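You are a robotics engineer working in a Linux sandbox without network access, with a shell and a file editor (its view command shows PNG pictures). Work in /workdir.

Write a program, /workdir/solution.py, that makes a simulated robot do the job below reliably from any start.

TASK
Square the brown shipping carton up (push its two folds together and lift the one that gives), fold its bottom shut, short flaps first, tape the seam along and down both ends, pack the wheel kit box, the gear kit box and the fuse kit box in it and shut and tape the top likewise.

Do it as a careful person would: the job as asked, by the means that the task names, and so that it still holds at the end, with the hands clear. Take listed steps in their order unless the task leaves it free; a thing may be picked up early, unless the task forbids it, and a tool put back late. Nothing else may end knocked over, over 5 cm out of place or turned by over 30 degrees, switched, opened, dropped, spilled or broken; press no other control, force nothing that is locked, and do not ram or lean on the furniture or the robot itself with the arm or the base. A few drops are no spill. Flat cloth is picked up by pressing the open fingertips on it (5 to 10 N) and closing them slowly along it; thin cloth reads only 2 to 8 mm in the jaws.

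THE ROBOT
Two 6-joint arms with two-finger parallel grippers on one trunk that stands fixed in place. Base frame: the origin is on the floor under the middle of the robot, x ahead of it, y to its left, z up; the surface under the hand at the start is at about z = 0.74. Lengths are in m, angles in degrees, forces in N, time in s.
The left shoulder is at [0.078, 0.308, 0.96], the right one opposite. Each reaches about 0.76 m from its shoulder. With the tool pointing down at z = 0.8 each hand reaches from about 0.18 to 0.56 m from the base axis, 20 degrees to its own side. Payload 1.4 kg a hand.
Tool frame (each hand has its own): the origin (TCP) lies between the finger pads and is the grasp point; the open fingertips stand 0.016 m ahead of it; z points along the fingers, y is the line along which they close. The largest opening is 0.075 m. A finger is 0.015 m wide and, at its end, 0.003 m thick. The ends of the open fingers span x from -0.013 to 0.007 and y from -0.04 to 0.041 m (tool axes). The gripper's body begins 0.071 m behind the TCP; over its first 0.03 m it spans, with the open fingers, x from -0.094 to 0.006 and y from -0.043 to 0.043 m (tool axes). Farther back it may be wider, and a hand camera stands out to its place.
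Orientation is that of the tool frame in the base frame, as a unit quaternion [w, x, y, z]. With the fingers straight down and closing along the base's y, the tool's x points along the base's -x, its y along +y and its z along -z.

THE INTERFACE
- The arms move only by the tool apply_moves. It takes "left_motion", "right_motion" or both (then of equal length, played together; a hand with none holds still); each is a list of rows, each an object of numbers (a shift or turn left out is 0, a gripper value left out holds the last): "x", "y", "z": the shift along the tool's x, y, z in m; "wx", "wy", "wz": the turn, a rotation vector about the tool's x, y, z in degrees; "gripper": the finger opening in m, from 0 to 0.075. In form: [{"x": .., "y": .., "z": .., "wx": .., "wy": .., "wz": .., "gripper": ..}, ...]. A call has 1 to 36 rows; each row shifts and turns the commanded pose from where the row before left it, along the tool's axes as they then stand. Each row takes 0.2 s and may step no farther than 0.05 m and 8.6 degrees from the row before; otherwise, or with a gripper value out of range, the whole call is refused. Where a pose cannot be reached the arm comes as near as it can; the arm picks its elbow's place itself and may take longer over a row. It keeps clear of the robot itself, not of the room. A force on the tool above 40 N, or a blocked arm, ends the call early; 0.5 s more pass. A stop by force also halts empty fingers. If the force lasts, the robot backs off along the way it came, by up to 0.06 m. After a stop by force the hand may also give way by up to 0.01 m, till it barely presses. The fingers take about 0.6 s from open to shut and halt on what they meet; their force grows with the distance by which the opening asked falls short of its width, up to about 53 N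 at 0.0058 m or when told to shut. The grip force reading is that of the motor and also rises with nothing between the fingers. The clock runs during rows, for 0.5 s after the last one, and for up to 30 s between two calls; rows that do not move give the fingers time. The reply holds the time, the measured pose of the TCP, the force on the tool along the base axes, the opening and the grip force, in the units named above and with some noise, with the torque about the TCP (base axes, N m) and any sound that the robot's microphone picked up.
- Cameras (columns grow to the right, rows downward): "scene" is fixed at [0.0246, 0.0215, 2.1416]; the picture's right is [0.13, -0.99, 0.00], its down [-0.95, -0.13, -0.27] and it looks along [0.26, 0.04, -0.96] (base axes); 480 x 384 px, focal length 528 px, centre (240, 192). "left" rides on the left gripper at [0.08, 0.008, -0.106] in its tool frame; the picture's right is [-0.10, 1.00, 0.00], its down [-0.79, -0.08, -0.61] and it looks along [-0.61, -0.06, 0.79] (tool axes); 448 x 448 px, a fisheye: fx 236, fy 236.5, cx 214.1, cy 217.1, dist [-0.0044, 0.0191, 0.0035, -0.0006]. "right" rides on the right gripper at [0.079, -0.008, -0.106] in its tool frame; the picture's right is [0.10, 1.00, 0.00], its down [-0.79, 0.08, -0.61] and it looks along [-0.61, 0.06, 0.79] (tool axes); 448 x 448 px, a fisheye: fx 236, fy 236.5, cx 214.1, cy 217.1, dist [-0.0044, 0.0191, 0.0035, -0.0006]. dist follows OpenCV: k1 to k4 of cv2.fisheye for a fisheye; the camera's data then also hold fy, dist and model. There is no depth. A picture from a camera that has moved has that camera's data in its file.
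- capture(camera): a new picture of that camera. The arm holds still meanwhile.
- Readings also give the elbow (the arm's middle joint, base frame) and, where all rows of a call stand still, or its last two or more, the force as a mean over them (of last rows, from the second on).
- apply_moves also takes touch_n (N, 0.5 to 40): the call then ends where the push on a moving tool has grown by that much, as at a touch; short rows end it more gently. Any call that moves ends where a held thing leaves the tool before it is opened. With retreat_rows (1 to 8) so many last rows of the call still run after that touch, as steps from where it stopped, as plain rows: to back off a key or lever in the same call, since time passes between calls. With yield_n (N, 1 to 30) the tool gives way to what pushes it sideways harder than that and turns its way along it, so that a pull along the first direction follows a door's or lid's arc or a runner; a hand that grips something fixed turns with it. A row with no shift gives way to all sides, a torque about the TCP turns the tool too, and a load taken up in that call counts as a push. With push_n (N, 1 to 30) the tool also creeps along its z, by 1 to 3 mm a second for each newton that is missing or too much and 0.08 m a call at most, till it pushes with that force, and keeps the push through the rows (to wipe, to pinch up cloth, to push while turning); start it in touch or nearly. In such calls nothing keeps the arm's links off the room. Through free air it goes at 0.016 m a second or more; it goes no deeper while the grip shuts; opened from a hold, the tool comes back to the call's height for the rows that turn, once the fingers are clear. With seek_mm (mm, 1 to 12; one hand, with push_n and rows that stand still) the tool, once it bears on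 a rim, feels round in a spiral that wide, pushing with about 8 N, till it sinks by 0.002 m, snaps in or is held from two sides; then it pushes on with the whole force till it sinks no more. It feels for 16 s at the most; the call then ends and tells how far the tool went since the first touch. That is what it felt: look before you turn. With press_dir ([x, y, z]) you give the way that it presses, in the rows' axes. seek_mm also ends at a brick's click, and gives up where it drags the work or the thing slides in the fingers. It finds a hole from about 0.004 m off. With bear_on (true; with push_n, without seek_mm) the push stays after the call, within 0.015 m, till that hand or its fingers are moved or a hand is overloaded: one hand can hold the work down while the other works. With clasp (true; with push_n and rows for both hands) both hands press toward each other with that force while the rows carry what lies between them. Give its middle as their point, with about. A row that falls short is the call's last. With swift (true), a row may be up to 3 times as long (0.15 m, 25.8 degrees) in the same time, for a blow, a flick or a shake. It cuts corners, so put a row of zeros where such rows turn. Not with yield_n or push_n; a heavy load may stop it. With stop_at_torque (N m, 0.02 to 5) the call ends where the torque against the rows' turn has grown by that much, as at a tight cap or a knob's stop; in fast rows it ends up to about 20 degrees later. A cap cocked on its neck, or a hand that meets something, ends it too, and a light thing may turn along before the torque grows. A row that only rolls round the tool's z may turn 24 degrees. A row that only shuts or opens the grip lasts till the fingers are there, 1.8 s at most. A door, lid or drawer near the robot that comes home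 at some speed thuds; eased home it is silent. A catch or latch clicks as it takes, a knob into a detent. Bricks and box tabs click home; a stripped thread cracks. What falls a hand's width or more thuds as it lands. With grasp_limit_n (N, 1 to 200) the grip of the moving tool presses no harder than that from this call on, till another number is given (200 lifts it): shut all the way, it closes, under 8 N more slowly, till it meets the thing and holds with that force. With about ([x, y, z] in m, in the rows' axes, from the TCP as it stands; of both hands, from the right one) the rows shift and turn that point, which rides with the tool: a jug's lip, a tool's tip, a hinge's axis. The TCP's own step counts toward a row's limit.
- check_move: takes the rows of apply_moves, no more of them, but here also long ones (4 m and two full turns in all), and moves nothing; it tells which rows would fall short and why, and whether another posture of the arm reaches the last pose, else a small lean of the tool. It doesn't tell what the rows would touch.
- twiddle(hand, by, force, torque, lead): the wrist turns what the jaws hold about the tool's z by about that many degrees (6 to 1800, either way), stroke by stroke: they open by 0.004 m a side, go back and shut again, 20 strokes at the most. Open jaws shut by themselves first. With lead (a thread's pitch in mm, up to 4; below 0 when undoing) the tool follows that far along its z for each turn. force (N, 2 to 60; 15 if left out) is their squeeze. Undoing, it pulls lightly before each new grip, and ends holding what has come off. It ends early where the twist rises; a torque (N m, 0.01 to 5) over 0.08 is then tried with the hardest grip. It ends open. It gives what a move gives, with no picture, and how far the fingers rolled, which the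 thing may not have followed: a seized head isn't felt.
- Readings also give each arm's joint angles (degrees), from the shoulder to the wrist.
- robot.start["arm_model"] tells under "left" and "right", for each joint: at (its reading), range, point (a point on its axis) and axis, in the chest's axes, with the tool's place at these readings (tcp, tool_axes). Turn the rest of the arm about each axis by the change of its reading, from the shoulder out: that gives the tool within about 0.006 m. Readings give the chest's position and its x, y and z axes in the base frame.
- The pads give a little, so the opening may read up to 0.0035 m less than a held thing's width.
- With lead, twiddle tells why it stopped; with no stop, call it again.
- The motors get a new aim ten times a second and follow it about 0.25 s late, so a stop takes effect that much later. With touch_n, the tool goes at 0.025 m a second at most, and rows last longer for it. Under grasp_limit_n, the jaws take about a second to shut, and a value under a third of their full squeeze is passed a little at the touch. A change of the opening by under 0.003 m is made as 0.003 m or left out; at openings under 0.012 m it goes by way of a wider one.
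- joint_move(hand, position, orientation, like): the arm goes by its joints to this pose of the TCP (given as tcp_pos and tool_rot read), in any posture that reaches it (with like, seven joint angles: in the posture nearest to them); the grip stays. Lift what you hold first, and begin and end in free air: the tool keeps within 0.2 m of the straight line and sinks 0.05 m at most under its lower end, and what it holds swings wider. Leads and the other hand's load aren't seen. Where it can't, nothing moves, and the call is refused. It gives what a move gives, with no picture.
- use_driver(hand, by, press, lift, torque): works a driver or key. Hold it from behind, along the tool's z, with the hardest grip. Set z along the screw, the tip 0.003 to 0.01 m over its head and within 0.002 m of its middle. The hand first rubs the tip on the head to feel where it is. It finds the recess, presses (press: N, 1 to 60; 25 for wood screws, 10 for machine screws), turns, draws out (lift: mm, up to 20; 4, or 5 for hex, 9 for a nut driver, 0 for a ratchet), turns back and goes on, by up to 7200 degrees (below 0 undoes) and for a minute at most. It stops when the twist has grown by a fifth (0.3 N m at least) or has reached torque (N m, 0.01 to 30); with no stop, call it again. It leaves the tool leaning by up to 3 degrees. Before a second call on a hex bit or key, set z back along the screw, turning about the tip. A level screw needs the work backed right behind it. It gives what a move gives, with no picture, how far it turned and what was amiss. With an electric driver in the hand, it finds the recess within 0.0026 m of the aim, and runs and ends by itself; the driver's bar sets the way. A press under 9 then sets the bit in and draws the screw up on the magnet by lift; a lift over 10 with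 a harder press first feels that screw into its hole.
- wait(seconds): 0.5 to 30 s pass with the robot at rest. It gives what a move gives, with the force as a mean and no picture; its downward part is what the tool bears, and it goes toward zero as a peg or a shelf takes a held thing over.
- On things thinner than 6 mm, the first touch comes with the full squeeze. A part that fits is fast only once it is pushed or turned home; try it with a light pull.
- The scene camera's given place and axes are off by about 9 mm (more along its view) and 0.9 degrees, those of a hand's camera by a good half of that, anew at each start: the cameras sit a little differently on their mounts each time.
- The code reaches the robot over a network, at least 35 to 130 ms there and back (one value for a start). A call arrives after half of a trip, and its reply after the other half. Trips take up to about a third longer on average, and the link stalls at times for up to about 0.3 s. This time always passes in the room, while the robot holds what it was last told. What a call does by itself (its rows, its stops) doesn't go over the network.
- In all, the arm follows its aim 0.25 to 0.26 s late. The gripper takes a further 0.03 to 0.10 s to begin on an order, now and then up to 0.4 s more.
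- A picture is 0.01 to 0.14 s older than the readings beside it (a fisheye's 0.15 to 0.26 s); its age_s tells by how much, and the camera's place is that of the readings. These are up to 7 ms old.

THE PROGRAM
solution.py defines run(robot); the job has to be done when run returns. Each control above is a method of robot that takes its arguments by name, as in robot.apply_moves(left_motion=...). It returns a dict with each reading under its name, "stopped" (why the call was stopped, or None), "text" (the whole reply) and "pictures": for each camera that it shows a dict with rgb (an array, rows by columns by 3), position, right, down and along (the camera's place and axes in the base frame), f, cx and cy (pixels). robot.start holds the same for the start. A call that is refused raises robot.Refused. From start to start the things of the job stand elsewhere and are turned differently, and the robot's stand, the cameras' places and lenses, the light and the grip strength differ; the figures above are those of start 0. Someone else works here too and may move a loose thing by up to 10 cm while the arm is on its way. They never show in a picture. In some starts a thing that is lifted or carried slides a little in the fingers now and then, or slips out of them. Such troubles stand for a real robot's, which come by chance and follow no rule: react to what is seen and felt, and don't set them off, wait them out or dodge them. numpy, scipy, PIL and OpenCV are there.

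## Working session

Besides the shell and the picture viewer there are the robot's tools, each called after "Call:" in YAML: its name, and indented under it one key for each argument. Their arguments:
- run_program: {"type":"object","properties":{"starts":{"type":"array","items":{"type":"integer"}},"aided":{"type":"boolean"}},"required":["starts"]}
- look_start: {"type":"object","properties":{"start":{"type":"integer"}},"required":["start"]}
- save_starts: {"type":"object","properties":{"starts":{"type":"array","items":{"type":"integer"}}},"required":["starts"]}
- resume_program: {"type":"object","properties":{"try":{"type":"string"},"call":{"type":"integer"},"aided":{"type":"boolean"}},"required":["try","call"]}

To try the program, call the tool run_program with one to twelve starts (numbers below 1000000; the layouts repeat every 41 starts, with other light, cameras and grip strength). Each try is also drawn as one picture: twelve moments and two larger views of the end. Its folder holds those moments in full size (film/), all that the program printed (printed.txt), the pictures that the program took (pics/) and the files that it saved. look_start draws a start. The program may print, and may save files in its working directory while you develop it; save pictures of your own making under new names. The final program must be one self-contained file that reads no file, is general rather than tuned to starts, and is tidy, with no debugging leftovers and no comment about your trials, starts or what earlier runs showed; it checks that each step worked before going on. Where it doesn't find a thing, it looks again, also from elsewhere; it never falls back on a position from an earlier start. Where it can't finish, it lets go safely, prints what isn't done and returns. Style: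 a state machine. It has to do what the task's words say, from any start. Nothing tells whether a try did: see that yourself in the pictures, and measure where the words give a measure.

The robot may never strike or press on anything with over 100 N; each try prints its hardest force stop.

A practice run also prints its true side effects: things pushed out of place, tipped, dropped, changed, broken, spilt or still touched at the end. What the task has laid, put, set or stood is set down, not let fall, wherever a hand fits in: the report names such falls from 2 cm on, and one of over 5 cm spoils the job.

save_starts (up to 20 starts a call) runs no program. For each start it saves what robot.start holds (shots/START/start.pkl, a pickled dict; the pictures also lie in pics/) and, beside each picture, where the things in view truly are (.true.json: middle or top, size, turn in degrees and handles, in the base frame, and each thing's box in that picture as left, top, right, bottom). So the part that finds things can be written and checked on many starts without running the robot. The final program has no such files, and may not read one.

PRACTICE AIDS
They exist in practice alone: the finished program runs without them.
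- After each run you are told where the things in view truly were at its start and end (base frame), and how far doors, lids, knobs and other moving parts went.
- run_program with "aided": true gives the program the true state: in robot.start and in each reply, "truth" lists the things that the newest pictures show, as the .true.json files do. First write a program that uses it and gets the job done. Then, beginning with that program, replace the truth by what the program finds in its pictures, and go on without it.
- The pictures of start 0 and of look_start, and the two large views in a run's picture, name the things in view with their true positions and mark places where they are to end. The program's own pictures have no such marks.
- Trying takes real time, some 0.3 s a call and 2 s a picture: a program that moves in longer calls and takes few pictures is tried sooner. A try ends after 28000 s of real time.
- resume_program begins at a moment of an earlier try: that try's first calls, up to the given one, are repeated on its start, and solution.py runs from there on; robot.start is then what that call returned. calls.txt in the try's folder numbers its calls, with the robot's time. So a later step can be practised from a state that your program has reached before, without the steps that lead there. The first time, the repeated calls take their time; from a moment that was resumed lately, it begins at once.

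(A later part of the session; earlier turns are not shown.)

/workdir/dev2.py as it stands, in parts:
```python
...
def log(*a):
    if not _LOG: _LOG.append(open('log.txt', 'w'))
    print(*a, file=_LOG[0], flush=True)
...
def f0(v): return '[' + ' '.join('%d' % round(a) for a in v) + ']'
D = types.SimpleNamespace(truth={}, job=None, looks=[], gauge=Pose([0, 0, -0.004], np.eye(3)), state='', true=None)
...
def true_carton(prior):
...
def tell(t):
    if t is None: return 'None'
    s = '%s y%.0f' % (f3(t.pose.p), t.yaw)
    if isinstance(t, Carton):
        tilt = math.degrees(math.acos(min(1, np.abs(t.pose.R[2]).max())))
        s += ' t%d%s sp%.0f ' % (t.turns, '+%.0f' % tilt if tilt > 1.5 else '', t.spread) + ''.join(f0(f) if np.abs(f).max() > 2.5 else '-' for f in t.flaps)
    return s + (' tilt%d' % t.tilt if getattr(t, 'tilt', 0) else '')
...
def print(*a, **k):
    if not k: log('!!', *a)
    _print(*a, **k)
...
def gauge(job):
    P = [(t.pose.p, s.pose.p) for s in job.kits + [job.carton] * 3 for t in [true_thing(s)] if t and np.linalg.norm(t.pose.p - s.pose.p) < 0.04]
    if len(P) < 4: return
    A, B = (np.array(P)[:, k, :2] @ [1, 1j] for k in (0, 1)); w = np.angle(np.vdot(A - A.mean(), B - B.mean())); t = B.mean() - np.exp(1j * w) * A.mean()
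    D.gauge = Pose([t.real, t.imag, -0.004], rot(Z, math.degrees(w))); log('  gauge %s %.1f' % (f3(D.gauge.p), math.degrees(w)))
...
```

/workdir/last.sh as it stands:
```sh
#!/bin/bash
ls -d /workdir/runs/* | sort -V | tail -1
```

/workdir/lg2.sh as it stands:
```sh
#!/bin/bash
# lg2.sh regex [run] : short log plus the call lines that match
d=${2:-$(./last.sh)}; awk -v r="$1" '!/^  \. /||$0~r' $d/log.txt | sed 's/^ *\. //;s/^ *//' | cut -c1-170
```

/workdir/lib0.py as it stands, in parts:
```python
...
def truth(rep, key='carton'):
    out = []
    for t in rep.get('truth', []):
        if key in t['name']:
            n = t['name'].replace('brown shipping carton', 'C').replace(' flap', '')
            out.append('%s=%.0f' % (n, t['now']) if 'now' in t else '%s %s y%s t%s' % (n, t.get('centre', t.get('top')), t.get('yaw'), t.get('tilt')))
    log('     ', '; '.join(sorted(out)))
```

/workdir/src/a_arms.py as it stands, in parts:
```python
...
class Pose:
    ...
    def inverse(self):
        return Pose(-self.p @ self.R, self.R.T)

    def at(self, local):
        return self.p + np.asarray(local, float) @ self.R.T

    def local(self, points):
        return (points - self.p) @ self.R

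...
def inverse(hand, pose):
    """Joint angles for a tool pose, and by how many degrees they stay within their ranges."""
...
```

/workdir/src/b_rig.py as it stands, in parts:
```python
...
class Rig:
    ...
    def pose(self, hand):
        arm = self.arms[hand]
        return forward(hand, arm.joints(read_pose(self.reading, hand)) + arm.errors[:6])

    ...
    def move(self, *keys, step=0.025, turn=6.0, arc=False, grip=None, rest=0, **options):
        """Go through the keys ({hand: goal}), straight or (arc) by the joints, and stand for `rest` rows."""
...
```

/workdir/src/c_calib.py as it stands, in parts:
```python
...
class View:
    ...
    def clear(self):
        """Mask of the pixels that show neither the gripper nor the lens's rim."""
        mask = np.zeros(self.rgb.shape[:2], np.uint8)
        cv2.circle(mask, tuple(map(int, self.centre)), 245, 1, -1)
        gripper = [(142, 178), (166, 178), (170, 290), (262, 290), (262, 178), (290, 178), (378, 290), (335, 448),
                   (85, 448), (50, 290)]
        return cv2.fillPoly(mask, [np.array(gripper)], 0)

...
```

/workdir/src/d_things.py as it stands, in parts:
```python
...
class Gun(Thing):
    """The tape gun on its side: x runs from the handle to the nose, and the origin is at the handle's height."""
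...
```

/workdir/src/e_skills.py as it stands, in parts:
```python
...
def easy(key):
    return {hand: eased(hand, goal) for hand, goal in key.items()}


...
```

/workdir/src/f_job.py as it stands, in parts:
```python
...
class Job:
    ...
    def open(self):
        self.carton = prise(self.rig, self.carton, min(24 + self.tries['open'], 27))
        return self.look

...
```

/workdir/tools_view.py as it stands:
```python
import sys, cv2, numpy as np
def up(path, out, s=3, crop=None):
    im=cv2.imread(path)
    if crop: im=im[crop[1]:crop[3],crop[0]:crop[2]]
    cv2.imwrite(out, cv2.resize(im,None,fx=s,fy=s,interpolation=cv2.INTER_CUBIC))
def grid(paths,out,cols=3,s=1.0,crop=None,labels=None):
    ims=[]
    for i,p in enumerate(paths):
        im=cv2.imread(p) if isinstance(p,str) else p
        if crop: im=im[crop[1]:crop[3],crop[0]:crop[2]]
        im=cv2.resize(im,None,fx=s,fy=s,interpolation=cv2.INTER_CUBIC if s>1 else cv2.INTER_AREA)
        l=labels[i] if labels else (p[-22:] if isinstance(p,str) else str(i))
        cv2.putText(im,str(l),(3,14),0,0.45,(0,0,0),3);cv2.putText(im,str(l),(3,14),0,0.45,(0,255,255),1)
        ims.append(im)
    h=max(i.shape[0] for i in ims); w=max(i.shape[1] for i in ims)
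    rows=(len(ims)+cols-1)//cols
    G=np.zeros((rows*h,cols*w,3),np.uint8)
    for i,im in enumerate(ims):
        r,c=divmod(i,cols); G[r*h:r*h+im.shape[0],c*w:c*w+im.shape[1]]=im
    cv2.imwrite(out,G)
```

```bash
cd /workdir && for s in 49 53 62 78 80 64 142; do echo "#### $s"; ./lg2.sh 'tape:(7|11|16|17|21|22) r' runs/068_start$s | grep -E 'tape:|>>|inhand tape|^== tape|!!' | cut -c1-120 | head -60; done | head -220
```

```text
#### 49
== tape #141 t326
inhand tape:5 [-10 -6 -1] tilt 95/91
>> #171 rrip
#171 tape:7 r p[0.549 -0.265 1.112] e[-3 2 0] er[0 1 0] F[8 -4 2] ff[0 0 -4] g22
>> #172 rrrip
#172 tape:11 r p[0.459 -0.164 1.113] e[1 -2 -3] er[-1 -1 -1] F[4 -1 5] ff[0 0 4] g22
>> #176 rrrrrip
#176 tape:16 r p[0.288 0.023 1.039] e[1 -3 -5] er[-3 0 -1] F[1 -4 2] ff[0 0 4] g22
>> #177 rrrip
#177 tape:17 r p[0.266 0.050 0.991] e[0 1 5] er[-1 -1 0] F[-5 7 -2] ff[-4 4 -4] g22
#178 tape:21 r p[0.275 0.039 1.001] e[-1 1 1] er[-1 -1 0] F[-4 4 -8] ff[-3 4 -4] g22
#179 tape:21 r p[0.283 0.031 1.009] e[0 1 2] er[-1 -1 0] F[-4 3 -8] ff[-3 4 -4] g22
#180 tape:21 r p[0.291 0.024 1.017] e[0 1 2] er[-1 -1 0] F[-4 3 -7] ff[-3 4 -4] g22
>> #181 snap
#181 tape:21 r p[0.297 0.016 1.024] e[-1 1 2] er[-1 -1 1] F[-6 4 -8] ff[-3 4 -4] g22
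#182 tape:22 r p[0.261 0.055 1.012] e[-1 0 -1] er[-1 1 0] F[0 -6 -5] ff[0 0 -4] g22
inhand tape:25 [-7 -9 0] tilt 95/92
== tape #438 t1019
inhand tape:5 [-7 -4 -1] tilt 93/89
>> #468 rrrip
#468 tape:7 r p[0.549 -0.261 1.038] e[-7 0 1] er[0 1 0] F[8 -3 -1] ff[0 0 -4] g22
>> #469 rrrip
#469 tape:11 r p[0.464 -0.158 1.042] e[0 -4 1] er[-1 -1 -1] F[5 -1 5] ff[0 0 4] g22
>> #473 rrrrrip
#473 tape:16 r p[0.296 0.034 0.965] e[0 -5 -5] er[-3 0 -1] F[1 -5 6] ff[0 0 4] g22
>> #474 rrrsnap, rip
#474 tape:17 r p[0.272 0.067 0.913] e[-5 6 2] er[1 0 1] F[-6 5 0] ff[-4 5 -4] g22
#475 tape:22 r p[0.270 0.071 0.942] e[-2 5 4] er[0 -1 0] F[2 -1 -8] ff[0 0 -4] g22
>> #478 snap
inhand tape:25 [-3 -7 1] tilt 93/90
#### 53
== tape #135 t315
inhand tape:5 [-9 -2 4] tilt 96/89
>> #165 rrip
#165 tape:7 r p[0.546 -0.274 1.109] e[-4 1 -3] er[1 1 0] F[8 -4 1] ff[0 0 -4] g22
>> #166 rrrip
#166 tape:11 r p[0.465 -0.168 1.112] e[2 -4 -4] er[-1 -1 0] F[5 0 6] ff[0 0 4] g22
>> #170 rrrrip
#170 tape:16 r p[0.304 0.029 1.039] e[0 -7 -6] er[-2 0 -1] F[1 -6 3] ff[0 0 4] g22
>> #171 rrrip
#171 tape:17 r p[0.285 0.054 0.983] e[0 -5 -3] er[-2 -1 -1] F[-5 9 -4] ff[-4 5 -4] g22
#172 tape:21 r p[0.294 0.043 0.997] e[0 -4 -3] er[-2 -1 0] F[-4 8 -5] ff[-3 4 -4] g22
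#173 tape:21 r p[0.300 0.035 1.005] e[0 -5 -3] er[-2 -1 0] F[-2 8 -4] ff[-3 4 -4] g22
#174 tape:21 r p[0.306 0.026 1.011] e[-1 -5 -4] er[-2 -1 0] F[-3 9 -4] ff[-3 4 -4] g22
>> #175 snap
#175 tape:21 r p[0.313 0.018 1.017] e[-1 -4 -4] er[-2 -1 0] F[-4 7 -4] ff[-3 4 -4] g22
#176 tape:22 r p[0.278 0.064 1.009] e[-3 -1 -4] er[0 0 1] F[1 -6 -3] ff[0 0 -4] g22
inhand tape:25 [-2 -4 6] tilt 96/90
== tape #430 t970
inhand tape:5 [-9 0 -1] tilt 99/89
#460 tape:7 r p[0.555 -0.263 1.035] e[0 -2 -2] er[0 0 0] F[7 -3 -3] ff[0 0 -4] g22
!! tape: the tape has not taken on the end wall
== tape #480 t1084
inhand tape:5 [-4 0 0] tilt 95/89
>> #496 rsnap, rip
#496 tape:7 r p[0.553 -0.267 1.036] e[-1 0 0] er[0 0 0] F[8 -3 -1] ff[0 0 -4] g22
>> #497 snap, rrip
#497 tape:11 r p[0.472 -0.161 1.044] e[5 -5 3] er[-1 -2 -1] F[5 -1 5] ff[0 0 4] g22
>> #501 rrrrrip
#501 tape:16 r p[0.311 0.041 0.967] e[1 -5 -2] er[-2 0 -1] F[0 -6 5] ff[0 0 4] g22
>> #502 rrrsnap, rip
#502 tape:17 r p[0.291 0.071 0.914] e[0 1 2] er[0 0 0] F[-6 5 0] ff[-4 5 -4] g22
#503 tape:22 r p[0.286 0.076 0.940] e[-1 1 3] er[0 -1 0] F[0 0 -8] ff[0 0 -4] g22
>> #506 snap
inhand tape:25 [5 -4 3] tilt 94/90
#### 62
== tape #141 t334
inhand tape:5 [-10 0 1] tilt 93/89
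>> #171 rrip
#171 tape:7 r p[0.545 -0.269 1.112] e[-4 3 0] er[0 1 0] F[7 -3 -1] ff[0 0 -4] g22
>> #172 rrip
#172 tape:11 r p[0.462 -0.164 1.117] e[2 -2 1] er[-1 -2 0] F[6 -2 6] ff[0 0 4] g22
>> #176 rrrrrip
#176 tape:16 r p[0.297 0.031 1.038] e[-2 -4 -7] er[-3 0 -1] F[1 -5 2] ff[0 0 4] g22
>> #177 rrrip
#177 tape:17 r p[0.279 0.060 0.991] e[0 2 4] er[0 -1 0] F[-5 9 -4] ff[-4 5 -4] g22
#178 tape:21 r p[0.287 0.049 1.002] e[-1 1 3] er[0 -1 0] F[-4 8 -4] ff[-3 4 -4] g22
#179 tape:21 r p[0.293 0.040 1.011] e[-1 1 3] er[0 -1 0] F[-3 9 -4] ff[-3 4 -4] g22
#180 tape:21 r p[0.300 0.032 1.018] e[-2 1 3] er[0 -1 0] F[-3 8 -4] ff[-3 4 -4] g22
>> #181 snap
#181 tape:21 r p[0.306 0.023 1.024] e[-3 1 2] er[-1 -1 0] F[-4 9 -4] ff[-3 4 -4] g22
#182 tape:22 r p[0.270 0.067 1.011] e[-4 3 -1] er[0 1 1] F[1 -6 -5] ff[0 0 -4] g22
inhand tape:25 [0 -6 5] tilt 92/90
== tape #436 t1001
inhand tape:5 [-9 0 -2] tilt 92/89
>> #466 rrip
#466 tape:7 r p[0.548 -0.254 1.038] e[-5 4 2] er[0 1 0] F[7 -3 0] ff[0 0 -4] g22
>> #467 rrip
#467 tape:11 r p[0.463 -0.152 1.043] e[1 -1 2] er[-1 -2 -1] F[3 0 5] ff[0 0 4] g22
>> #471 rrrrrip
#471 tape:16 r p[0.295 0.039 0.963] e[-1 -4 -7] er[-3 0 -1] F[0 -4 5] ff[0 0 4] g22
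>> #472 rrrsnap, rip
#472 tape:17 r p[0.275 0.069 0.913] e[-2 2 2] er[0 0 0] F[-4 5 0] ff[-4 5 -4] g22
#473 tape:22 r p[0.267 0.077 0.938] e[-5 4 0] er[0 0 0] F[0 0 -9] ff[0 0 -4] g22
>> #476 snap
inhand tape:25 [2 -4 1] tilt 92/89
#### 78
== tape #149 t351
inhand tape:5 [-14 -5 0] tilt 96/92
>> #179 rrip
#179 tape:7 r p[0.560 -0.264 1.108] e[-1 0 -3] er[0 2 0] F[8 -4 0] ff[0 0 -4] g22
>> #180 rrrip
#180 tape:11 r p[0.474 -0.159 1.110] e[3 -4 -6] er[-1 0 0] F[4 0 6] ff[0 0 4] g22
>> #184 rrrrrip
#184 tape:16 r p[0.309 0.038 1.039] e[1 -3 -6] er[-2 0 0] F[0 -6 2] ff[0 0 4] g22
>> #185 rrrip
#185 tape:17 r p[0.291 0.062 0.988] e[2 -3 1] er[-2 -1 0] F[-4 8 -4] ff[-4 5 -4] g22
#186 tape:21 r p[0.300 0.050 0.998] e[1 -3 -2] er[-2 -1 0] F[-3 7 -6] ff[-3 4 -4] g22
#187 tape:21 r p[0.306 0.041 1.005] e[1 -4 -3] er[-2 0 0] F[-3 5 -7] ff[-3 4 -4] g22
#188 tape:21 r p[0.313 0.032 1.011] e[1 -4 -4] er[-2 0 0] F[-4 6 -6] ff[-3 4 -4] g22
>> #189 snap
#189 tape:21 r p[0.318 0.025 1.017] e[-1 -3 -4] er[-3 -1 0] F[-4 5 -8] ff[-3 4 -4] g22
#190 tape:22 r p[0.283 0.072 1.013] e[-2 2 1] er[0 1 1] F[-1 -6 -5] ff[0 0 -4] g22
inhand tape:25 [-12 -9 1] tilt 96/92
!! pack: the fingers missed the wheel kit box
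== tape #462 t1055
inhand tape:5 [-16 -3 -1] tilt 94/89
>> #492 rrip
#492 tape:7 r p[0.553 -0.258 1.034] e[0 2 -2] er[0 1 0] F[8 -3 -1] ff[0 0 -4] g22
>> #493 rrrip
#493 tape:11 r p[0.465 -0.155 1.034] e[3 -3 -6] er[-1 0 -1] F[6 0 3] ff[0 0 4] g22
>> #497 rrrrrip
#497 tape:16 r p[0.300 0.042 0.965] e[1 -2 -5] er[-2 1 0] F[1 -6 4] ff[0 0 4] g22
>> #498 rrrip
#498 tape:17 r p[0.279 0.068 0.913] e[-1 1 2] er[-1 0 1] F[-7 4 0] ff[-4 5 -4] g22
>> #499 snap, rip
#499 tape:21 r p[0.288 0.057 0.923] e[-1 1 -2] er[-1 0 0] F[-3 9 -7] ff[-3 4 -4] g22
#500 tape:22 r p[0.276 0.075 0.939] e[2 3 1] er[-1 0 0] F[1 -1 -9] ff[0 0 -4] g22
>> #503 snap
inhand tape:25 [-12 -6 1] tilt 94/90
#### 80
== tape #135 t316
inhand tape:5 [-15 -8 -3] tilt 96/89
>> #165 rrip
#165 tape:7 r p[0.547 -0.268 1.110] e[-4 0 -1] er[0 1 0] F[8 -4 0] ff[0 0 -4] g22
>> #166 rrrip
#166 tape:11 r p[0.461 -0.164 1.106] e[2 -3 -10] er[-1 1 0] F[4 -1 5] ff[0 0 4] g22
>> #170 rrrrrip
#170 tape:16 r p[0.293 0.030 1.035] e[0 -3 -10] er[-2 0 -1] F[0 -6 1] ff[0 0 4] g22
#171 tape:17 r p[0.276 0.054 0.989] e[2 -2 2] er[-1 -1 -1] F[-4 8 -3] ff[-4 5 -4] g22
#172 tape:21 r p[0.285 0.043 1.000] e[2 -1 1] er[-1 -1 -1] F[-2 7 -6] ff[-3 4 -4] g22
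#173 tape:21 r p[0.292 0.035 1.009] e[2 -2 1] er[-1 -1 -1] F[-2 7 -5] ff[-3 4 -4] g22
#174 tape:21 r p[0.299 0.026 1.017] e[3 -2 2] er[-1 -1 -1] F[-3 7 -5] ff[-3 4 -4] g22
>> #175 snap
#175 tape:21 r p[0.306 0.018 1.024] e[2 -1 2] er[-1 -1 -1] F[-4 5 -6] ff[-3 4 -4] g22
#176 tape:22 r p[0.266 0.063 1.009] e[-2 2 -3] er[0 0 1] F[1 -7 -4] ff[0 0 -4] g22
inhand tape:25 [-13 -10 0] tilt 97/90
== tape #430 t978
inhand tape:5 [-19 -5 -2] tilt 94/89
>> #460 rrip
#460 tape:7 r p[0.555 -0.258 1.035] e[-2 2 -2] er[0 1 0] F[8 -2 -1] ff[0 0 -4] g22
>> #461 rrrip
#461 tape:11 r p[0.467 -0.155 1.031] e[1 -2 -10] er[-1 1 0] F[6 0 5] ff[0 0 4] g22
>> #465 rrrrrrip
#465 tape:16 r p[0.301 0.040 0.962] e[0 -3 -8] er[-1 1 0] F[0 -6 4] ff[0 0 4] g22
>> #466 rrrip
#466 tape:17 r p[0.283 0.066 0.913] e[1 0 1] er[-1 -1 0] F[-6 6 -1] ff[-4 5 -4] g22
>> #467 snap, rsnap, rip
#467 tape:21 r p[0.291 0.054 0.923] e[0 -1 -2] er[-1 -1 0] F[-3 9 -7] ff[-3 4 -4] g22
#468 tape:22 r p[0.276 0.075 0.938] e[-1 3 1] er[0 0 0] F[1 0 -8] ff[0 0 -4] g22
>> #471 snap
inhand tape:25 [-15 -8 1] tilt 94/90
#### 64
== tape #151 t356
inhand tape:5 [-13 -4 -5] tilt 93/89
#181 tape:7 r p[0.553 -0.262 1.112] e[-3 1 0] er[1 1 0] F[9 -3 1] ff[0 0 -4] g22
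!! tape: the tape has not taken on the end wall
== tape #195 t450
inhand tape:5 [-13 -4 -3] tilt 93/88
#211 tape:7 r p[0.546 -0.272 1.111] e[-1 1 0] er[0 1 0] F[7 -3 0] ff[0 0 -4] g22
!! tape: the tape has not taken on the end wall
== tape #232 t544
inhand tape:5 [-13 -5 -9] tilt 98/89
#248 tape:7 r p[0.555 -0.266 1.110] e[-2 1 -2] er[0 1 0] F[9 -4 2] ff[0 0 -4] g22
!! tape: the tape has not taken on the end wall
== tape #262 t617
inhand tape:5 [-14 -4 -2] tilt 94/89
#278 tape:7 r p[0.542 -0.267 1.111] e[-2 1 0] er[0 1 0] F[8 -3 0] ff[0 0 -4] g22
!! tape: the tape has not taken on the end wall
== tape #292 t691
inhand tape:5 [-13 -3 -4] tilt 94/89
#308 tape:7 r p[0.534 -0.273 1.110] e[-2 2 -2] er[0 1 0] F[6 -3 -1] ff[0 0 -4] g22
!! tape: the tape has not taken on the end wall
== tape #322 t775
inhand tape:5 [-12 -2 0] tilt 94/89
>> #352 rrip
#352 tape:7 r p[0.528 -0.280 1.110] e[-1 0 -2] er[0 1 0] F[7 -4 0] ff[0 0 -4] g22
>> #353 rrrip
#353 tape:11 r p[0.454 -0.167 1.112] e[3 -4 -4] er[-1 0 0] F[5 0 6] ff[0 0 4] g22
>> #357 rrrrrip
#357 tape:16 r p[0.312 0.045 1.039] e[2 -5 -6] er[-3 0 0] F[-1 -6 3] ff[0 0 4] g22
>> #358 rrrip
#358 tape:17 r p[0.297 0.067 0.985] e[4 -8 -2] er[-4 -1 -2] F[-4 11 -4] ff[-3 5 -4] g22
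#359 tape:21 r p[0.305 0.055 0.997] e[4 -8 -2] er[-3 -1 -1] F[-2 9 -4] ff[-3 4 -4] g22
#360 tape:21 r p[0.310 0.046 1.006] e[3 -8 -2] er[-3 -1 -1] F[-2 9 -3] ff[-3 4 -4] g22
#361 tape:21 r p[0.317 0.037 1.013] e[4 -8 -2] er[-3 -1 -1] F[-2 9 -4] ff[-3 4 -4] g22
>> #362 snap
#362 tape:21 r p[0.322 0.028 1.019] e[2 -7 -3] er[-4 -1 -1] F[-3 8 -3] ff[-3 4 -4] g22
#363 tape:22 r p[0.288 0.082 1.010] e[-1 1 -3] er[0 1 0] F[0 -7 -4] ff[0 0 -4] g22
inhand tape:25 [-7 -5 2] tilt 94/90
!! pack: the wheel kit box is no longer where it was
>> #635 right hand out of reach, approached as far as the arm can: row 1 (row 1: the arm would meet the other arm; short
!! fold_long: an arm fell short
!! recover: it found no way there; nothing moved
!! recover: it found no way there; nothing moved
>> #659 left hand out of reach, approached as far as the arm can: row 3 (row 3: the arm would meet the other arm; short 
!! fold_long: an arm fell short
!! Not done: shutting and taping its top
#### 142
== tape #142 t344
inhand tape:5 [-12 -4 -3] tilt 95/91
>> #172 rrrip
#172 tape:7 r p[0.583 -0.263 1.106] e[1 0 -5] er[0 1 0] F[10 -3 1] ff[0 0 -4] g22
>> #173 rrrip
#173 tape:11 r p[0.498 -0.158 1.109] e[5 -4 -6] er[-1 0 -1] F[6 -1 6] ff[0 0 4] g22
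>> #177 rrrrrrip
#177 tape:16 r p[0.333 0.039 1.037] e[2 -4 -8] er[-2 0 -1] F[0 -6 3] ff[0 0 4] g22
>> #178 rrrip
#178 tape:17 r p[0.315 0.062 0.989] e[3 -4 2] er[-2 -1 -1] F[-4 6 -2] ff[-4 5 -4] g22
```

```bash
cd /workdir && for s in 121 49 53 62 78 80 64 142; do echo "#### $s"; grep -E 'tape:(15|23) l' runs/068_start$s/log.txt | cut -c1-120; done; cat insp.py; python3 - <<'E'
from PIL import Image
im=Image.open('runs/068_start121/film/09_417s.png'); print(im.size)
E
```

```text
#### 121
  . #168 tape:15 l p[0.415 -0.041 0.914] e[-11 4 -4] er[0 2 -1] F[0 4 24] ff[0 0 16] g0
  . #179 tape:23 l p[0.428 -0.045 0.958] e[2 0 -1] er[0 0 1] F[0 0 -3] ff[0 0 0] g0
#### 49
  . #175 tape:15 l p[0.416 -0.048 0.920] e[-3 -2 2] er[-1 1 -1] F[0 3 22] ff[0 0 16] g0
  . #183 tape:23 l p[0.421 -0.048 0.956] e[2 -2 -3] er[0 0 0] F[-1 1 -2] ff[0 0 0] g0
  . #472 tape:15 l p[0.421 -0.039 0.845] e[-7 -3 2] er[-1 1 -1] F[-1 4 23] ff[0 0 16] g0
  . #476 tape:23 l p[0.430 -0.039 0.884] e[2 -3 0] er[0 -1 0] F[-1 1 -4] ff[0 0 0] g0
#### 53
  . #169 tape:15 l p[0.424 -0.044 0.920] e[-7 1 3] er[-1 2 -1] F[0 3 23] ff[0 0 16] g0
  . #177 tape:23 l p[0.432 -0.046 0.961] e[1 -1 1] er[0 0 0] F[-1 0 -3] ff[0 0 0] g0
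  . #500 tape:15 l p[0.430 -0.034 0.847] e[-7 2 4] er[-1 1 -1] F[-2 4 23] ff[0 0 16] g0
  . #504 tape:23 l p[0.436 -0.036 0.884] e[-1 0 -1] er[0 0 0] F[-1 0 -2] ff[0 0 0] g0
#### 62
  . #175 tape:15 l p[0.419 -0.043 0.920] e[-7 0 3] er[-1 1 -1] F[-1 3 24] ff[0 0 16] g0
  . #183 tape:23 l p[0.426 -0.041 0.954] e[-1 2 -5] er[1 1 1] F[-1 2 -3] ff[0 0 0] g0
  . #470 tape:15 l p[0.419 -0.027 0.844] e[-7 5 2] er[-1 2 -1] F[-2 6 26] ff[0 0 16] g0
  . #474 tape:23 l p[0.428 -0.031 0.882] e[2 1 -2] er[0 0 0] F[-1 0 -2] ff[0 0 0] g0
#### 78
  . #183 tape:15 l p[0.432 -0.035 0.919] e[-6 1 1] er[-1 2 -1] F[-1 3 24] ff[0 0 16] g0
  . #191 tape:23 l p[0.440 -0.035 0.955] e[2 1 -4] er[0 1 0] F[-1 0 -3] ff[0 0 0] g0
  . #496 tape:15 l p[0.420 -0.030 0.845] e[-8 3 3] er[-1 2 -1] F[-1 5 24] ff[0 0 16] g0
  . #501 tape:23 l p[0.431 -0.034 0.884] e[3 -1 -1] er[0 0 0] F[0 -1 -4] ff[0 0 0] g0
#### 80
  . #169 tape:15 l p[0.416 -0.041 0.914] e[-7 2 -4] er[0 2 -1] F[-2 3 23] ff[0 0 16] g0
  . #177 tape:23 l p[0.425 -0.043 0.957] e[1 0 -2] er[1 0 0] F[-1 1 -3] ff[0 0 0] g0
  . #464 tape:15 l p[0.419 -0.026 0.839] e[-12 8 -4] er[0 3 -1] F[-2 6 25] ff[0 0 16] g0
  . #469 tape:23 l p[0.434 -0.034 0.883] e[2 0 -1] er[0 -1 0] F[-1 0 -2] ff[0 0 0] g0
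#### 64
  . #356 tape:15 l p[0.421 -0.039 0.916] e[-10 2 -2] er[-1 3 -1] F[0 2 23] ff[0 0 16] g0
  . #364 tape:23 l p[0.431 -0.040 0.956] e[1 1 -4] er[0 1 0] F[-1 0 -3] ff[0 0 0] g0
#### 142
  . #176 tape:15 l p[0.452 -0.037 0.919] e[-8 -2 2] er[-1 2 -1] F[0 3 23] ff[0 0 16] g0
  . #184 tape:23 l p[0.459 -0.037 0.949] e[-1 -2 -11] er[1 1 0] F[-1 1 -4] ff[0 0 0] g0
"""the last two inspect pictures of each inspect of runs"""
import sys,glob,re,json
from tools_view import grid
out=[];lab=[]
for d in sorted(glob.glob('runs/%s*'%sys.argv[1])):
    P=sorted(glob.glob(d+'/pics/*.png'),key=lambda p:int(p.split('/')[-1].split('_')[0]))
    T=[(float(l.split()[1]),int(l.split()[0])) for l in open(d+'/calls.txt') if 'capture' in l]
    L=[l for l in open(d+'/log.txt') if l.startswith('==')]
    P=[p for p in P if not p.split('/')[-1].startswith('000')]
    for a,b in zip(L,L[1:]):
        if a.startswith('== inspect'):
            n=int(re.search(r'#(\d+)',b)[1]); k=[i for i,(t,c) in enumerate(T) if c<=n][-2:]
            out+=[P[i] for i in k]; lab+=[d[-6:]+' %d'%n]*2
grid(out,'v/a.png',4,s=float(sys.argv[2]) if len(sys.argv)>2 else 1.3,crop=(110,0,370,220),labels=lab)
(640, 400)
```

View /workdir/runs/068_start121/film/09_417s.png

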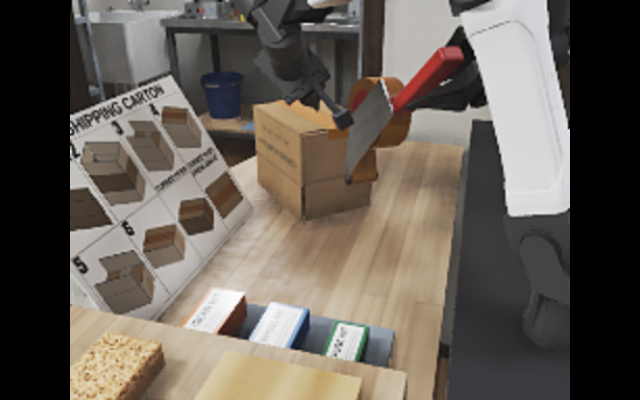

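```bash
cd /workdir; cat mk.sh; wc -l dev2.py
```

```text
#!/bin/bash
# mk.sh "dict(opts)" [ck.pkl] [patch.py]  -> dev solution.py
(cat src/?_*.py dev2.py; echo "OPT = ${1:-{\}}"; if [ -n "$2" ]; then echo "CHECKPOINT = '$(base64 -w0 $2)'"; else echo "CHECKPOINT = None"; fi; [ -n "$3" ] && cat $3) > solution.py
python3 -c "exec(open('solution.py').read())"; date
168 dev2.py
```

```bash
cd /workdir && cat dev2.py; ./lg2.sh 'tape|hold_shut' runs/068_start64 | sed -n '/== tape #151/,/== tape #232/p' | cut -c1-130
```

```text
# ---------------------------------------------------------------- development only
import pickle, base64, time, traceback, sys, types
_LOG = []
def log(*a):
    if not _LOG: _LOG.append(open('log.txt', 'w'))
    print(*a, file=_LOG[0], flush=True)
def f3(v): return '[' + ' '.join('%.3f' % a for a in v) + ']'
def f0(v): return '[' + ' '.join('%d' % round(a) for a in v) + ']'
D = types.SimpleNamespace(truth={}, job=None, looks=[], gauge=Pose([0, 0, -0.004], np.eye(3)), state='', true=None)
class Counted:
    def __init__(s, robot, n=0):
        s.robot, s.n, s.start, s.Refused = robot, n, robot.start, robot.Refused
    def __getattr__(s, name):
        f = getattr(s.robot, name)
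        def call(**k):
            s.n += 1
            r = f(**k)
            if name == 'capture': D.truth.update({t['name']: t for t in r.get('truth') or []})
            else:
                D.truth = {}
                extra = [l for l in r['text'].split('\n') if l and not l.startswith(('stops so far', 'time', 'left_', 'right_', 'chest', 'left joints', 'right joints'))]
                if extra: log('   >> #%d' % s.n, ' | '.join(extra)[:200].replace('heard: ', '').replace('rip, ', 'r'))
            return r
        return call
def caller():
    f = sys._getframe(2)
    while f.f_code.co_name in ('move', 'send', '_send'): f = f.f_back
    return '%s:%d' % (f.f_code.co_name, f.f_lineno - f.f_code.co_firstlineno)
_send0 = Rig.send
def _send(g, orders, options):
    try: _send0(g, orders, options)
    finally:
        for h in orders:
            P, G = g.pose(h), orders[h][-1].goal
            log('  . #%d %s %s p%s e%s er%s F%s ff%s g%.0f' % (g.robot.n, caller(), h[0], f3(P.at(TIP)), f0((P.at(TIP) - G.at(TIP)) * 1000), f0(rotvec(P.R @ G.R.T)), f0(g.reading[h + '_force']), f0(G.wrench[:3]), 1000 * g.width(h)))
    if re.match(OPT.get('peek', '$'), caller()): peek(caller())
    if g.held and re.match(OPT.get('inhand', '$'), caller()): inhand(g, caller())
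Rig.send = _send
NAMES = ('left', 'back', 'right', 'front')
def true_carton(prior):
    T = {k.replace('brown shipping carton', '').strip(): t for k, t in D.truth.items() if 'carton' in k}
    c = prior.but(flaps=prior.flaps.copy()); known = np.zeros((2, 4), bool)
    for w, n in enumerate(NAMES):
        if n + ' wall' in T: c.spread = 180 - T[n + ' wall']['now'] if n == 'back' else T[n + ' wall']['now']
        for e, m in enumerate(('bottom', 'top')):
            if '%s %s flap' % (n, m) in T: c.flaps[e, w] = T['%s %s flap' % (n, m)]['now']; known[e, w] = True
    A, B = [], []
    for w, n in enumerate(NAMES):
        t = T.get('' if n == 'front' else n + ' wall')
        if t: A.append(c.wall(w).mean(0)); B.append(t['centre'])
        for e, m in enumerate(('bottom', 'top')):
            t = T.get('%s %s flap' % (n, m))
            if t: A += [c.flap(e, w).mean(0), c.flap(e, w)[:2].mean(0)]; B += [t['centre'], t['pivot']]
    if len(A) < 4: return None
    A, B = np.array(A), D.gauge.at(np.array(B)); R = Rotation.align_vectors(B - B.mean(0), A - A.mean(0))[0].as_matrix()
    return c.but(pose=Pose(B.mean(0) - R @ A.mean(0), R), known=known)
def true_thing(thing):
    if isinstance(thing, Carton): return true_carton(thing)
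    t = D.truth.get('red tape gun' if isinstance(thing, Gun) else thing.name)
    if not t: return None
    p = np.array(t['centre']) - (0 if isinstance(thing, Gun) else thing.size[2] / 2) * Z
    return thing.but(pose=D.gauge @ Pose(p, rot(Z, t['yaw'])), tilt=t['tilt'])
def tell(t):
    if t is None: return 'None'
    s = '%s y%.0f' % (f3(t.pose.p), t.yaw)
    if isinstance(t, Carton):
        tilt = math.degrees(math.acos(min(1, np.abs(t.pose.R[2]).max())))
        s += ' t%d%s sp%.0f ' % (t.turns, '+%.0f' % tilt if tilt > 1.5 else '', t.spread) + ''.join(f0(f) if np.abs(f).max() > 2.5 else '-' for f in t.flaps)
    return s + (' tilt%d' % t.tilt if getattr(t, 'tilt', 0) else '')
def peek(tag):
    D.job.rig.robot.capture(camera='scene'); t = true_carton(D.true or D.job.carton); D.true = t or D.true
    log('   peek', tag, tell(t))
def inhand(g, tag):
    hand, thing, grasp = g.held; v = g.view(hand); t = D.truth.get('red tape gun' if isinstance(thing, Gun) else thing.name); P = g.pose(hand) @ grasp.inverse()
    D.looks.append(dict(state=D.state, n=g.robot.n, how='inhand', views=[pack_view(v)], prior=dump(thing.but(pose=P)), seen=None, true=None, truth=t))
    if t: log('   inhand', tag, f0(1000 * (P.local(D.gauge.at(t['centre'])) - (0 if isinstance(thing, Gun) else thing.size[2] / 2) * Z)), 'tilt %d/%d' % (t['tilt'], math.degrees(math.acos(np.clip(P.R[2, 2], -1, 1)))))
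def pack_view(v):
    return dict(png=cv2.imencode('.png', v.rgb)[1].tobytes(), hand=v.hand, q=v.q, p=v.pose.p, R=v.pose.R, focal=v.focal, centre=v.centre, lens=v.lens)
def dump(t): return t and dict(vars(t), pose=(t.pose.p, t.pose.R), cls=type(t).__name__)
def watch(cls, name):
    plain = getattr(cls, name)
    def method(self, views, *a, **k):
        if getattr(D, 'busy', 0): return plain(self, views, *a, **k)
        D.busy = 1; t0 = time.time()
        try: seen = plain(self, views, *a, **k)
        finally: D.busy = 0
        true = true_thing((D.true or self) if cls is Carton else self)
        if cls is Carton and true: D.true = true
        if cls is Carton and true and true.turns == 3 and D.state == 'pack':
            K = {k.name[0]: f0(1000 * true.site.local(t.pose.p)) for k in D.job.kits for t in [true_thing(k)] if t and true.holds(t)}
            if K: log('  inside', K)
        D.looks.append(dict(state=D.state, n=D.job.rig.robot.n, how=name, views=[pack_view(v) for v in views] if name != 'found' or cls is Carton or D.state != 'survey' else None, prior=dump(self), seen=dump(seen), true=dump(true)))
        err = ''
        if true and seen:
            err = ' e%s %.0f' % (f0(1000 * (seen.pose.p - true.pose.p)[:2]), wrap(seen.yaw - true.yaw, 180))
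            if cls is Carton and true.spread > 10: err += ' s%.0f f%s' % (seen.spread - true.spread, f0((seen.flaps - true.flaps)[true.turns // 2]))
        log('  %s %s %s%s fit%.2f' % (name[0], getattr(self, 'name', cls.__name__)[:3], tell(true) if true else '?' + tell(seen), err, seen.fit if seen else 0))
        if true and name == 'refined' and cls.__name__ in OPT.get('truth', '') and (cls is not Carton or true.spread > 10):
            if cls is Carton:
                R = rot(Z, true.yaw - 90) @ rot(Y, 90 * true.turns) @ Carton().pose.R
                return true.but(pose=Pose(true.pose.p, R)).rested()
            return true
        return seen
    setattr(cls, name, method)
for _c in (Carton, Gun, Kit):
    for _n in ('found', 'refined', 'checked'): watch(_c, _n)
_tc = Carton.tape_contrast
def _tape_contrast(c, views):
    out = _tc(c, views); log('  tape', f3(out), dict(D.job.rig.heard)); return out
Carton.tape_contrast = _tape_contrast
_print = print
def print(*a, **k):
    if not k: log('!!', *a)
    _print(*a, **k)
_view0 = Rig.view
def _view(g, hand):
    v = _view0(g, hand)
    if D.state == 'survey': D.early = {**getattr(D, 'early', {}), **D.truth}; D.truth = dict(D.early)
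    return v
Rig.view = _view
def gauge(job):
    P = [(t.pose.p, s.pose.p) for s in job.kits + [job.carton] * 3 for t in [true_thing(s)] if t and np.linalg.norm(t.pose.p - s.pose.p) < 0.04]
    if len(P) < 4: return
    A, B = (np.array(P)[:, k, :2] @ [1, 1j] for k in (0, 1)); w = np.angle(np.vdot(A - A.mean(), B - B.mean())); t = B.mean() - np.exp(1j * w) * A.mean()
    D.gauge = Pose([t.real, t.imag, -0.004], rot(Z, math.degrees(w))); log('  gauge %s %.1f' % (f3(D.gauge.p), math.degrees(w)))
def freeze(o):
    if isinstance(o, Pose): return ('#P', o.p, o.R, o.wrench)
    if isinstance(o, Order): return ('#O', [freeze(x) for x in o])
    if isinstance(o, (Thing, Arm, Rig, Job)): return ('#C', type(o).__name__, {k: freeze(v) for k, v in vars(o).items() if k not in ('robot', 'views')})
    if type(o) is dict: return {k: freeze(v) for k, v in o.items() if k not in ('pictures', 'truth')}
    if type(o) in (list, tuple): return [freeze(x) for x in o]
    return o
def thaw(o):
    if type(o) is tuple and o and type(o[0]) is str:
        if o[0] == '#P': return Pose(*o[1:])
        if o[0] == '#O': return Order(*thaw(o[1]))
        if o[0] == '#C':
            c = globals()[o[1]]; x = c.__new__(c); vars(x).update(thaw(o[2])); return x
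    if type(o) is dict: return {k: thaw(v) for k, v in o.items()}
    if type(o) is list: return [thaw(x) for x in o]
    return o
def traced(name, f):
    @functools.wraps(f)
    def state(job):
        D.state = name; n = job.rig.robot.n
        if name not in ('look', 'decide'): log('== %s #%d t%.0f' % (name, n, job.rig.reading['time']))
        if name != 'survey' and n != getattr(D, 'saved', 0):
            D.saved = n
            pickle.dump(dict(job=freeze(job), n=n, state=name, gauge=freeze(D.gauge), true=freeze(D.true)), open('ck_%d.pkl' % n, 'wb'))
        if eval(OPT.get('stop', '0'), globals(), dict(job=job, state=name)): return None
        out = f(job)
        if name == 'survey': gauge(job)
        return out
    return state
def run(robot):
    if CHECKPOINT:
        ck = pickle.loads(base64.b64decode(CHECKPOINT)); init = Rig.__init__; Rig.__init__ = lambda g, r: None; job = Job(robot); Rig.__init__ = init; vars(job).update(vars(thaw(ck['job'])))
        job.rig.robot = Counted(robot, ck['n']); D.gauge, D.true = thaw(ck['gauge']), thaw(ck['true']); Job.survey = functools.wraps(Job.survey)(lambda j: getattr(j, ck['state'])); job.tries['survey'] = 0; job.tries[ck['state']] -= 1
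    else: job = Job(Counted(robot))
    D.job = job
    for name in STATES:
        if hasattr(Job, name) and not (CHECKPOINT and name == 'survey'): setattr(Job, name, traced(name, getattr(Job, name)))
    try: job.run()
    except Exception: log('!!', [(x.name, x.lineno) for x in traceback.extract_tb(sys.exc_info()[2])][2:], repr(sys.exc_info()[1])[:200])
    log('== end #%d t%.0f' % (job.rig.robot.n, job.rig.reading['time']))
    pickle.dump(D.looks, open('looks.pkl', 'wb'))
STATES = 'survey look decide lay open square tumble pack fold_short fold_long tape inspect put_back recover give_up'.split()
== tape #151 t356
#152 hold_shut:1 l p[0.404 -0.099 0.996] e[-7 8 -7] er[2 2 -2] F[1 -1 3] ff[0 0 0] g70
#153 hold_shut:2 l p[0.413 -0.107 0.921] e[2 0 -4] er[0 0 0] F[1 0 13] ff[0 0 10] g69
#154 hold_shut:3 l p[0.412 -0.108 0.918] e[1 -1 1] er[0 0 0] F[0 1 21] ff[0 0 14] g53
r tap [0.503 -0.617 0.765] y8 e[-2 3] -0 fit0.69
c tap [0.503 -0.617 0.765] y8 e[-3 1] -0 fit0.62
c tap [0.503 -0.617 0.765] y8 e[-4 -1] -1 fit0.51
r tap [0.486 -0.605 0.765] y23 e[3 1] -0 fit0.71
c tap [0.486 -0.605 0.765] y23 e[1 1] -0 fit0.76
c tap [0.487 -0.607 0.765] y22 e[2 -1] 2 fit0.41
#177 tape:10 r p[0.452 -0.608 0.949] e[0 -1 -1] er[0 0 0] F[-1 -1 -7] ff[0 0 -4] g22
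#178 tape:5 r p[0.583 -0.297 1.197] e[-2 0 -1] er[1 1 0] F[4 -1 -2] ff[0 0 -4] g22
inhand tape:5 [-13 -4 -5] tilt 93/89
#180 tape:6 r p[0.583 -0.299 1.042] e[-1 -2 -3] er[1 2 0] F[9 -4 -1] ff[0 0 -4] g22
#181 tape:7 r p[0.553 -0.262 1.112] e[-3 1 0] er[1 1 0] F[9 -3 1] ff[0 0 -4] g22
!! tape: the tape has not taken on the end wall
== recover #181 t419
r car [0.431 -0.149 0.862] y125 t1 sp87 [98 45 97 48]- e[3 2] 2 s-0 f[2 2 1 3] fit0.34
== fold_long #195 t450
== tape #195 t450
#196 hold_shut:1 l p[0.402 -0.111 0.999] e[-6 1 -4] er[1 1 -1] F[1 -1 3] ff[0 0 0] g70
#197 hold_shut:2 l p[0.406 -0.115 0.920] e[-1 -2 -5] er[0 0 1] F[0 0 13] ff[0 0 10] g69
#198 hold_shut:3 l p[0.403 -0.118 0.918] e[-4 -5 1] er[-1 0 0] F[-2 1 20] ff[0 0 14] g53
r tap [0.485 -0.614 0.765] y21 e[0 5] 1 fit0.68
c tap [0.485 -0.614 0.765] y21 e[1 1] 0 fit0.74
c tap [0.486 -0.616 0.765] y20 e[2 0] 3 fit0.42
#207 tape:10 r p[0.451 -0.616 0.948] e[1 -2 -2] er[0 0 0] F[-1 0 -7] ff[0 0 -4] g22
#208 tape:5 r p[0.572 -0.308 1.193] e[-2 1 -5] er[1 2 -1] F[1 0 -6] ff[0 0 -4] g22
inhand tape:5 [-13 -4 -3] tilt 93/88
#210 tape:6 r p[0.573 -0.310 1.042] e[-1 -2 -2] er[0 1 0] F[9 -4 -1] ff[0 0 -4] g22
#211 tape:7 r p[0.546 -0.272 1.111] e[-1 1 0] er[0 1 0] F[7 -3 0] ff[0 0 -4] g22
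!! tape: the tape has not taken on the end wall
== recover #211 t494
r car [0.434 -0.148 0.862] y121 t1 sp87 [98 45 97 47]- e[3 0] -0 s-1 f[2 1 4 2] fit0.35
== fold_long #225 t524
r car [0.437 -0.147 0.862] y129 t1 sp87 [98 45 97 47]- e[2 2] 1 s-1 f[-1 0 3 2] fit0.41
== fold_long #232 t544
== tape #232 t544
```

```bash
cd /workdir && ls runs/068_start64/ck_* | tr '\n' ' '; ls exp | tail -5; cat > exp/p_wall.py <<'E'
def snap(rig, tag, cams=('right',)):
    for c in cams: rig.robot.capture(camera=c)
    t = D.truth.get('red tape gun'); hand, thing, grasp = rig.held; P = rig.pose(hand) @ grasp.inverse(); c = true_carton(D.true or D.job.carton)
    site = D.job.carton.site
    log('  snap', tag, '#%d' % rig.robot.n, 'roller', f0(1000 * site.local(P.at(Gun.ROLLER))), 'gun', f0(1000 * P.local(D.gauge.at(t['centre']))) if t else '', t and (t['tilt'], t['yaw']), 'car', tell(c), c and f0(1000 * site.local(c.pose.p)), dict(rig.heard))
def tape(rig, carton):
    site, end, top = carton.site, 0.123, 0.065
    rig.heard.clear()
    roll = functools.partial(rolling, site)
    rig.move(easy(roll(-0.18, 0.15, 90)), arc=True, step=0.04, turn=6)
    rig.move(roll(-end - 0.03, 0.07, 100), roll(-end - 0.025, 0.005, 100), step=0.015, rest=3); snap(rig, 'before', ('right', 'scene'))
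    rig.move(roll(-end, 0.005, 100), step=0.005, turn=4, rest=3); snap(rig, 'touch', ('right', 'scene'))
    rig.move(roll(-end, 0.005, 100, -6), step=0.005, turn=4, rest=3); snap(rig, 'press', ('right', 'scene'))
    rig.move(roll(-end, 0.03, 100, -6), step=0.005, turn=4, rest=3); snap(rig, 'mid', ('right', 'scene'))
    rig.move(roll(-end, 0.05, 100, -6), step=0.005, turn=4, rest=3); snap(rig, 'up', ('right', 'scene'))
    rig.move(roll(-end, 0.062, 100, -3), roll(-0.11, 0.07, 98), step=0.005, turn=4); snap(rig, 'over', ('right', 'scene'))
    raise SystemError
E
./mk.sh "dict()" runs/068_start64/ck_151.pkl exp/p_wall.py
```

```text
runs/068_start64/ck_103.pkl runs/068_start64/ck_106.pkl runs/068_start64/ck_110.pkl runs/068_start64/ck_113.pkl runs/068_start64/ck_125.pkl runs/068_start64/ck_128.pkl runs/068_start64/ck_141.pkl runs/068_start64/ck_144.pkl runs/068_start64/ck_148.pkl runs/068_start64/ck_151.pkl runs/068_start64/ck_181.pkl runs/068_start64/ck_191.pkl runs/068_start64/ck_195.pkl runs/068_start64/ck_211.pkl runs/068_start64/ck_221.pkl runs/068_start64/ck_225.pkl runs/068_start64/ck_229.pkl runs/068_start64/ck_232.pkl runs/068_start64/ck_24.pkl runs/068_start64/ck_248.pkl runs/068_start64/ck_258.pkl runs/068_start64/ck_262.pkl runs/068_start64/ck_27.pkl runs/068_start64/ck_278.pkl runs/068_start64/ck_288.pkl runs/068_start64/ck_292.pkl runs/068_start64/ck_30.pkl runs/068_start64/ck_308.pkl runs/068_start64/ck_318.pkl runs/068_start64/ck_322.pkl runs/068_start64/ck_33.pkl runs/068_start64/ck_36.pkl runs/068_start64/ck_374.pkl runs/068_start64/ck_382.pkl runs/068_start64/ck_39.pkl runs/068_start64/ck_396.pkl runs/068_start64/ck_398.pkl runs/068_start64/ck_401.pkl runs/068_start64/ck_405.pkl runs/068_start64/ck_408.pkl runs/068_start64/ck_414.pkl runs/068_start64/ck_417.pkl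 runs/068_start64/ck_423.pkl runs/068_start64/ck_426.pkl runs/068_start64/ck_430.pkl runs/068_start64/ck_436.pkl runs/068_start64/ck_440.pkl runs/068_start64/ck_443.pkl runs/068_start64/ck_458.pkl runs/068_start64/ck_46.pkl runs/068_start64/ck_464.pkl runs/068_start64/ck_467.pkl runs/068_start64/ck_470.pkl runs/068_start64/ck_473.pkl runs/068_start64/ck_488.pkl runs/068_start64/ck_49.pkl runs/068_start64/ck_505.pkl runs/068_start64/ck_508.pkl runs/068_start64/ck_523.pkl runs/068_start64/ck_540.pkl runs/068_start64/ck_543.pkl runs/068_start64/ck_56.pkl runs/068_start64/ck_560.pkl runs/068_start64/ck_563.pkl runs/068_start64/ck_567.pkl runs/068_start64/ck_570.pkl runs/068_start64/ck_582.pkl runs/068_start64/ck_585.pkl runs/068_start64/ck_59.pkl runs/068_start64/ck_597.pkl runs/068_start64/ck_600.pkl runs/068_start64/ck_604.pkl runs/068_start64/ck_607.pkl runs/068_start64/ck_611.pkl runs/068_start64/ck_614.pkl runs/068_start64/ck_626.pkl runs/068_start64/ck_629.pkl runs/068_start64/ck_635.pkl runs/068_start64/ck_637.pkl runs/068_start64/ck_641.pkl runs/068_start64/ck_644.pkl runs/068_start64/ck_647.pkl runs/068_start64/ck_65.pkl runs/068_start64/ck_651.pkl runs/068_start64/ck_654.pkl runs/068_start64/ck_659.pkl runs/068_start64/ck_663.pkl runs/068_start64/ck_666.pkl runs/068_start64/ck_68.pkl runs/068_start64/ck_81.pkl runs/068_start64/ck_84.pkl runs/068_start64/ck_96.pkl runs/068_start64/ck_99.pkl e6.py
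e7.py
e8.py
e9.py
p_split.py
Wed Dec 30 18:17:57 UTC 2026
```

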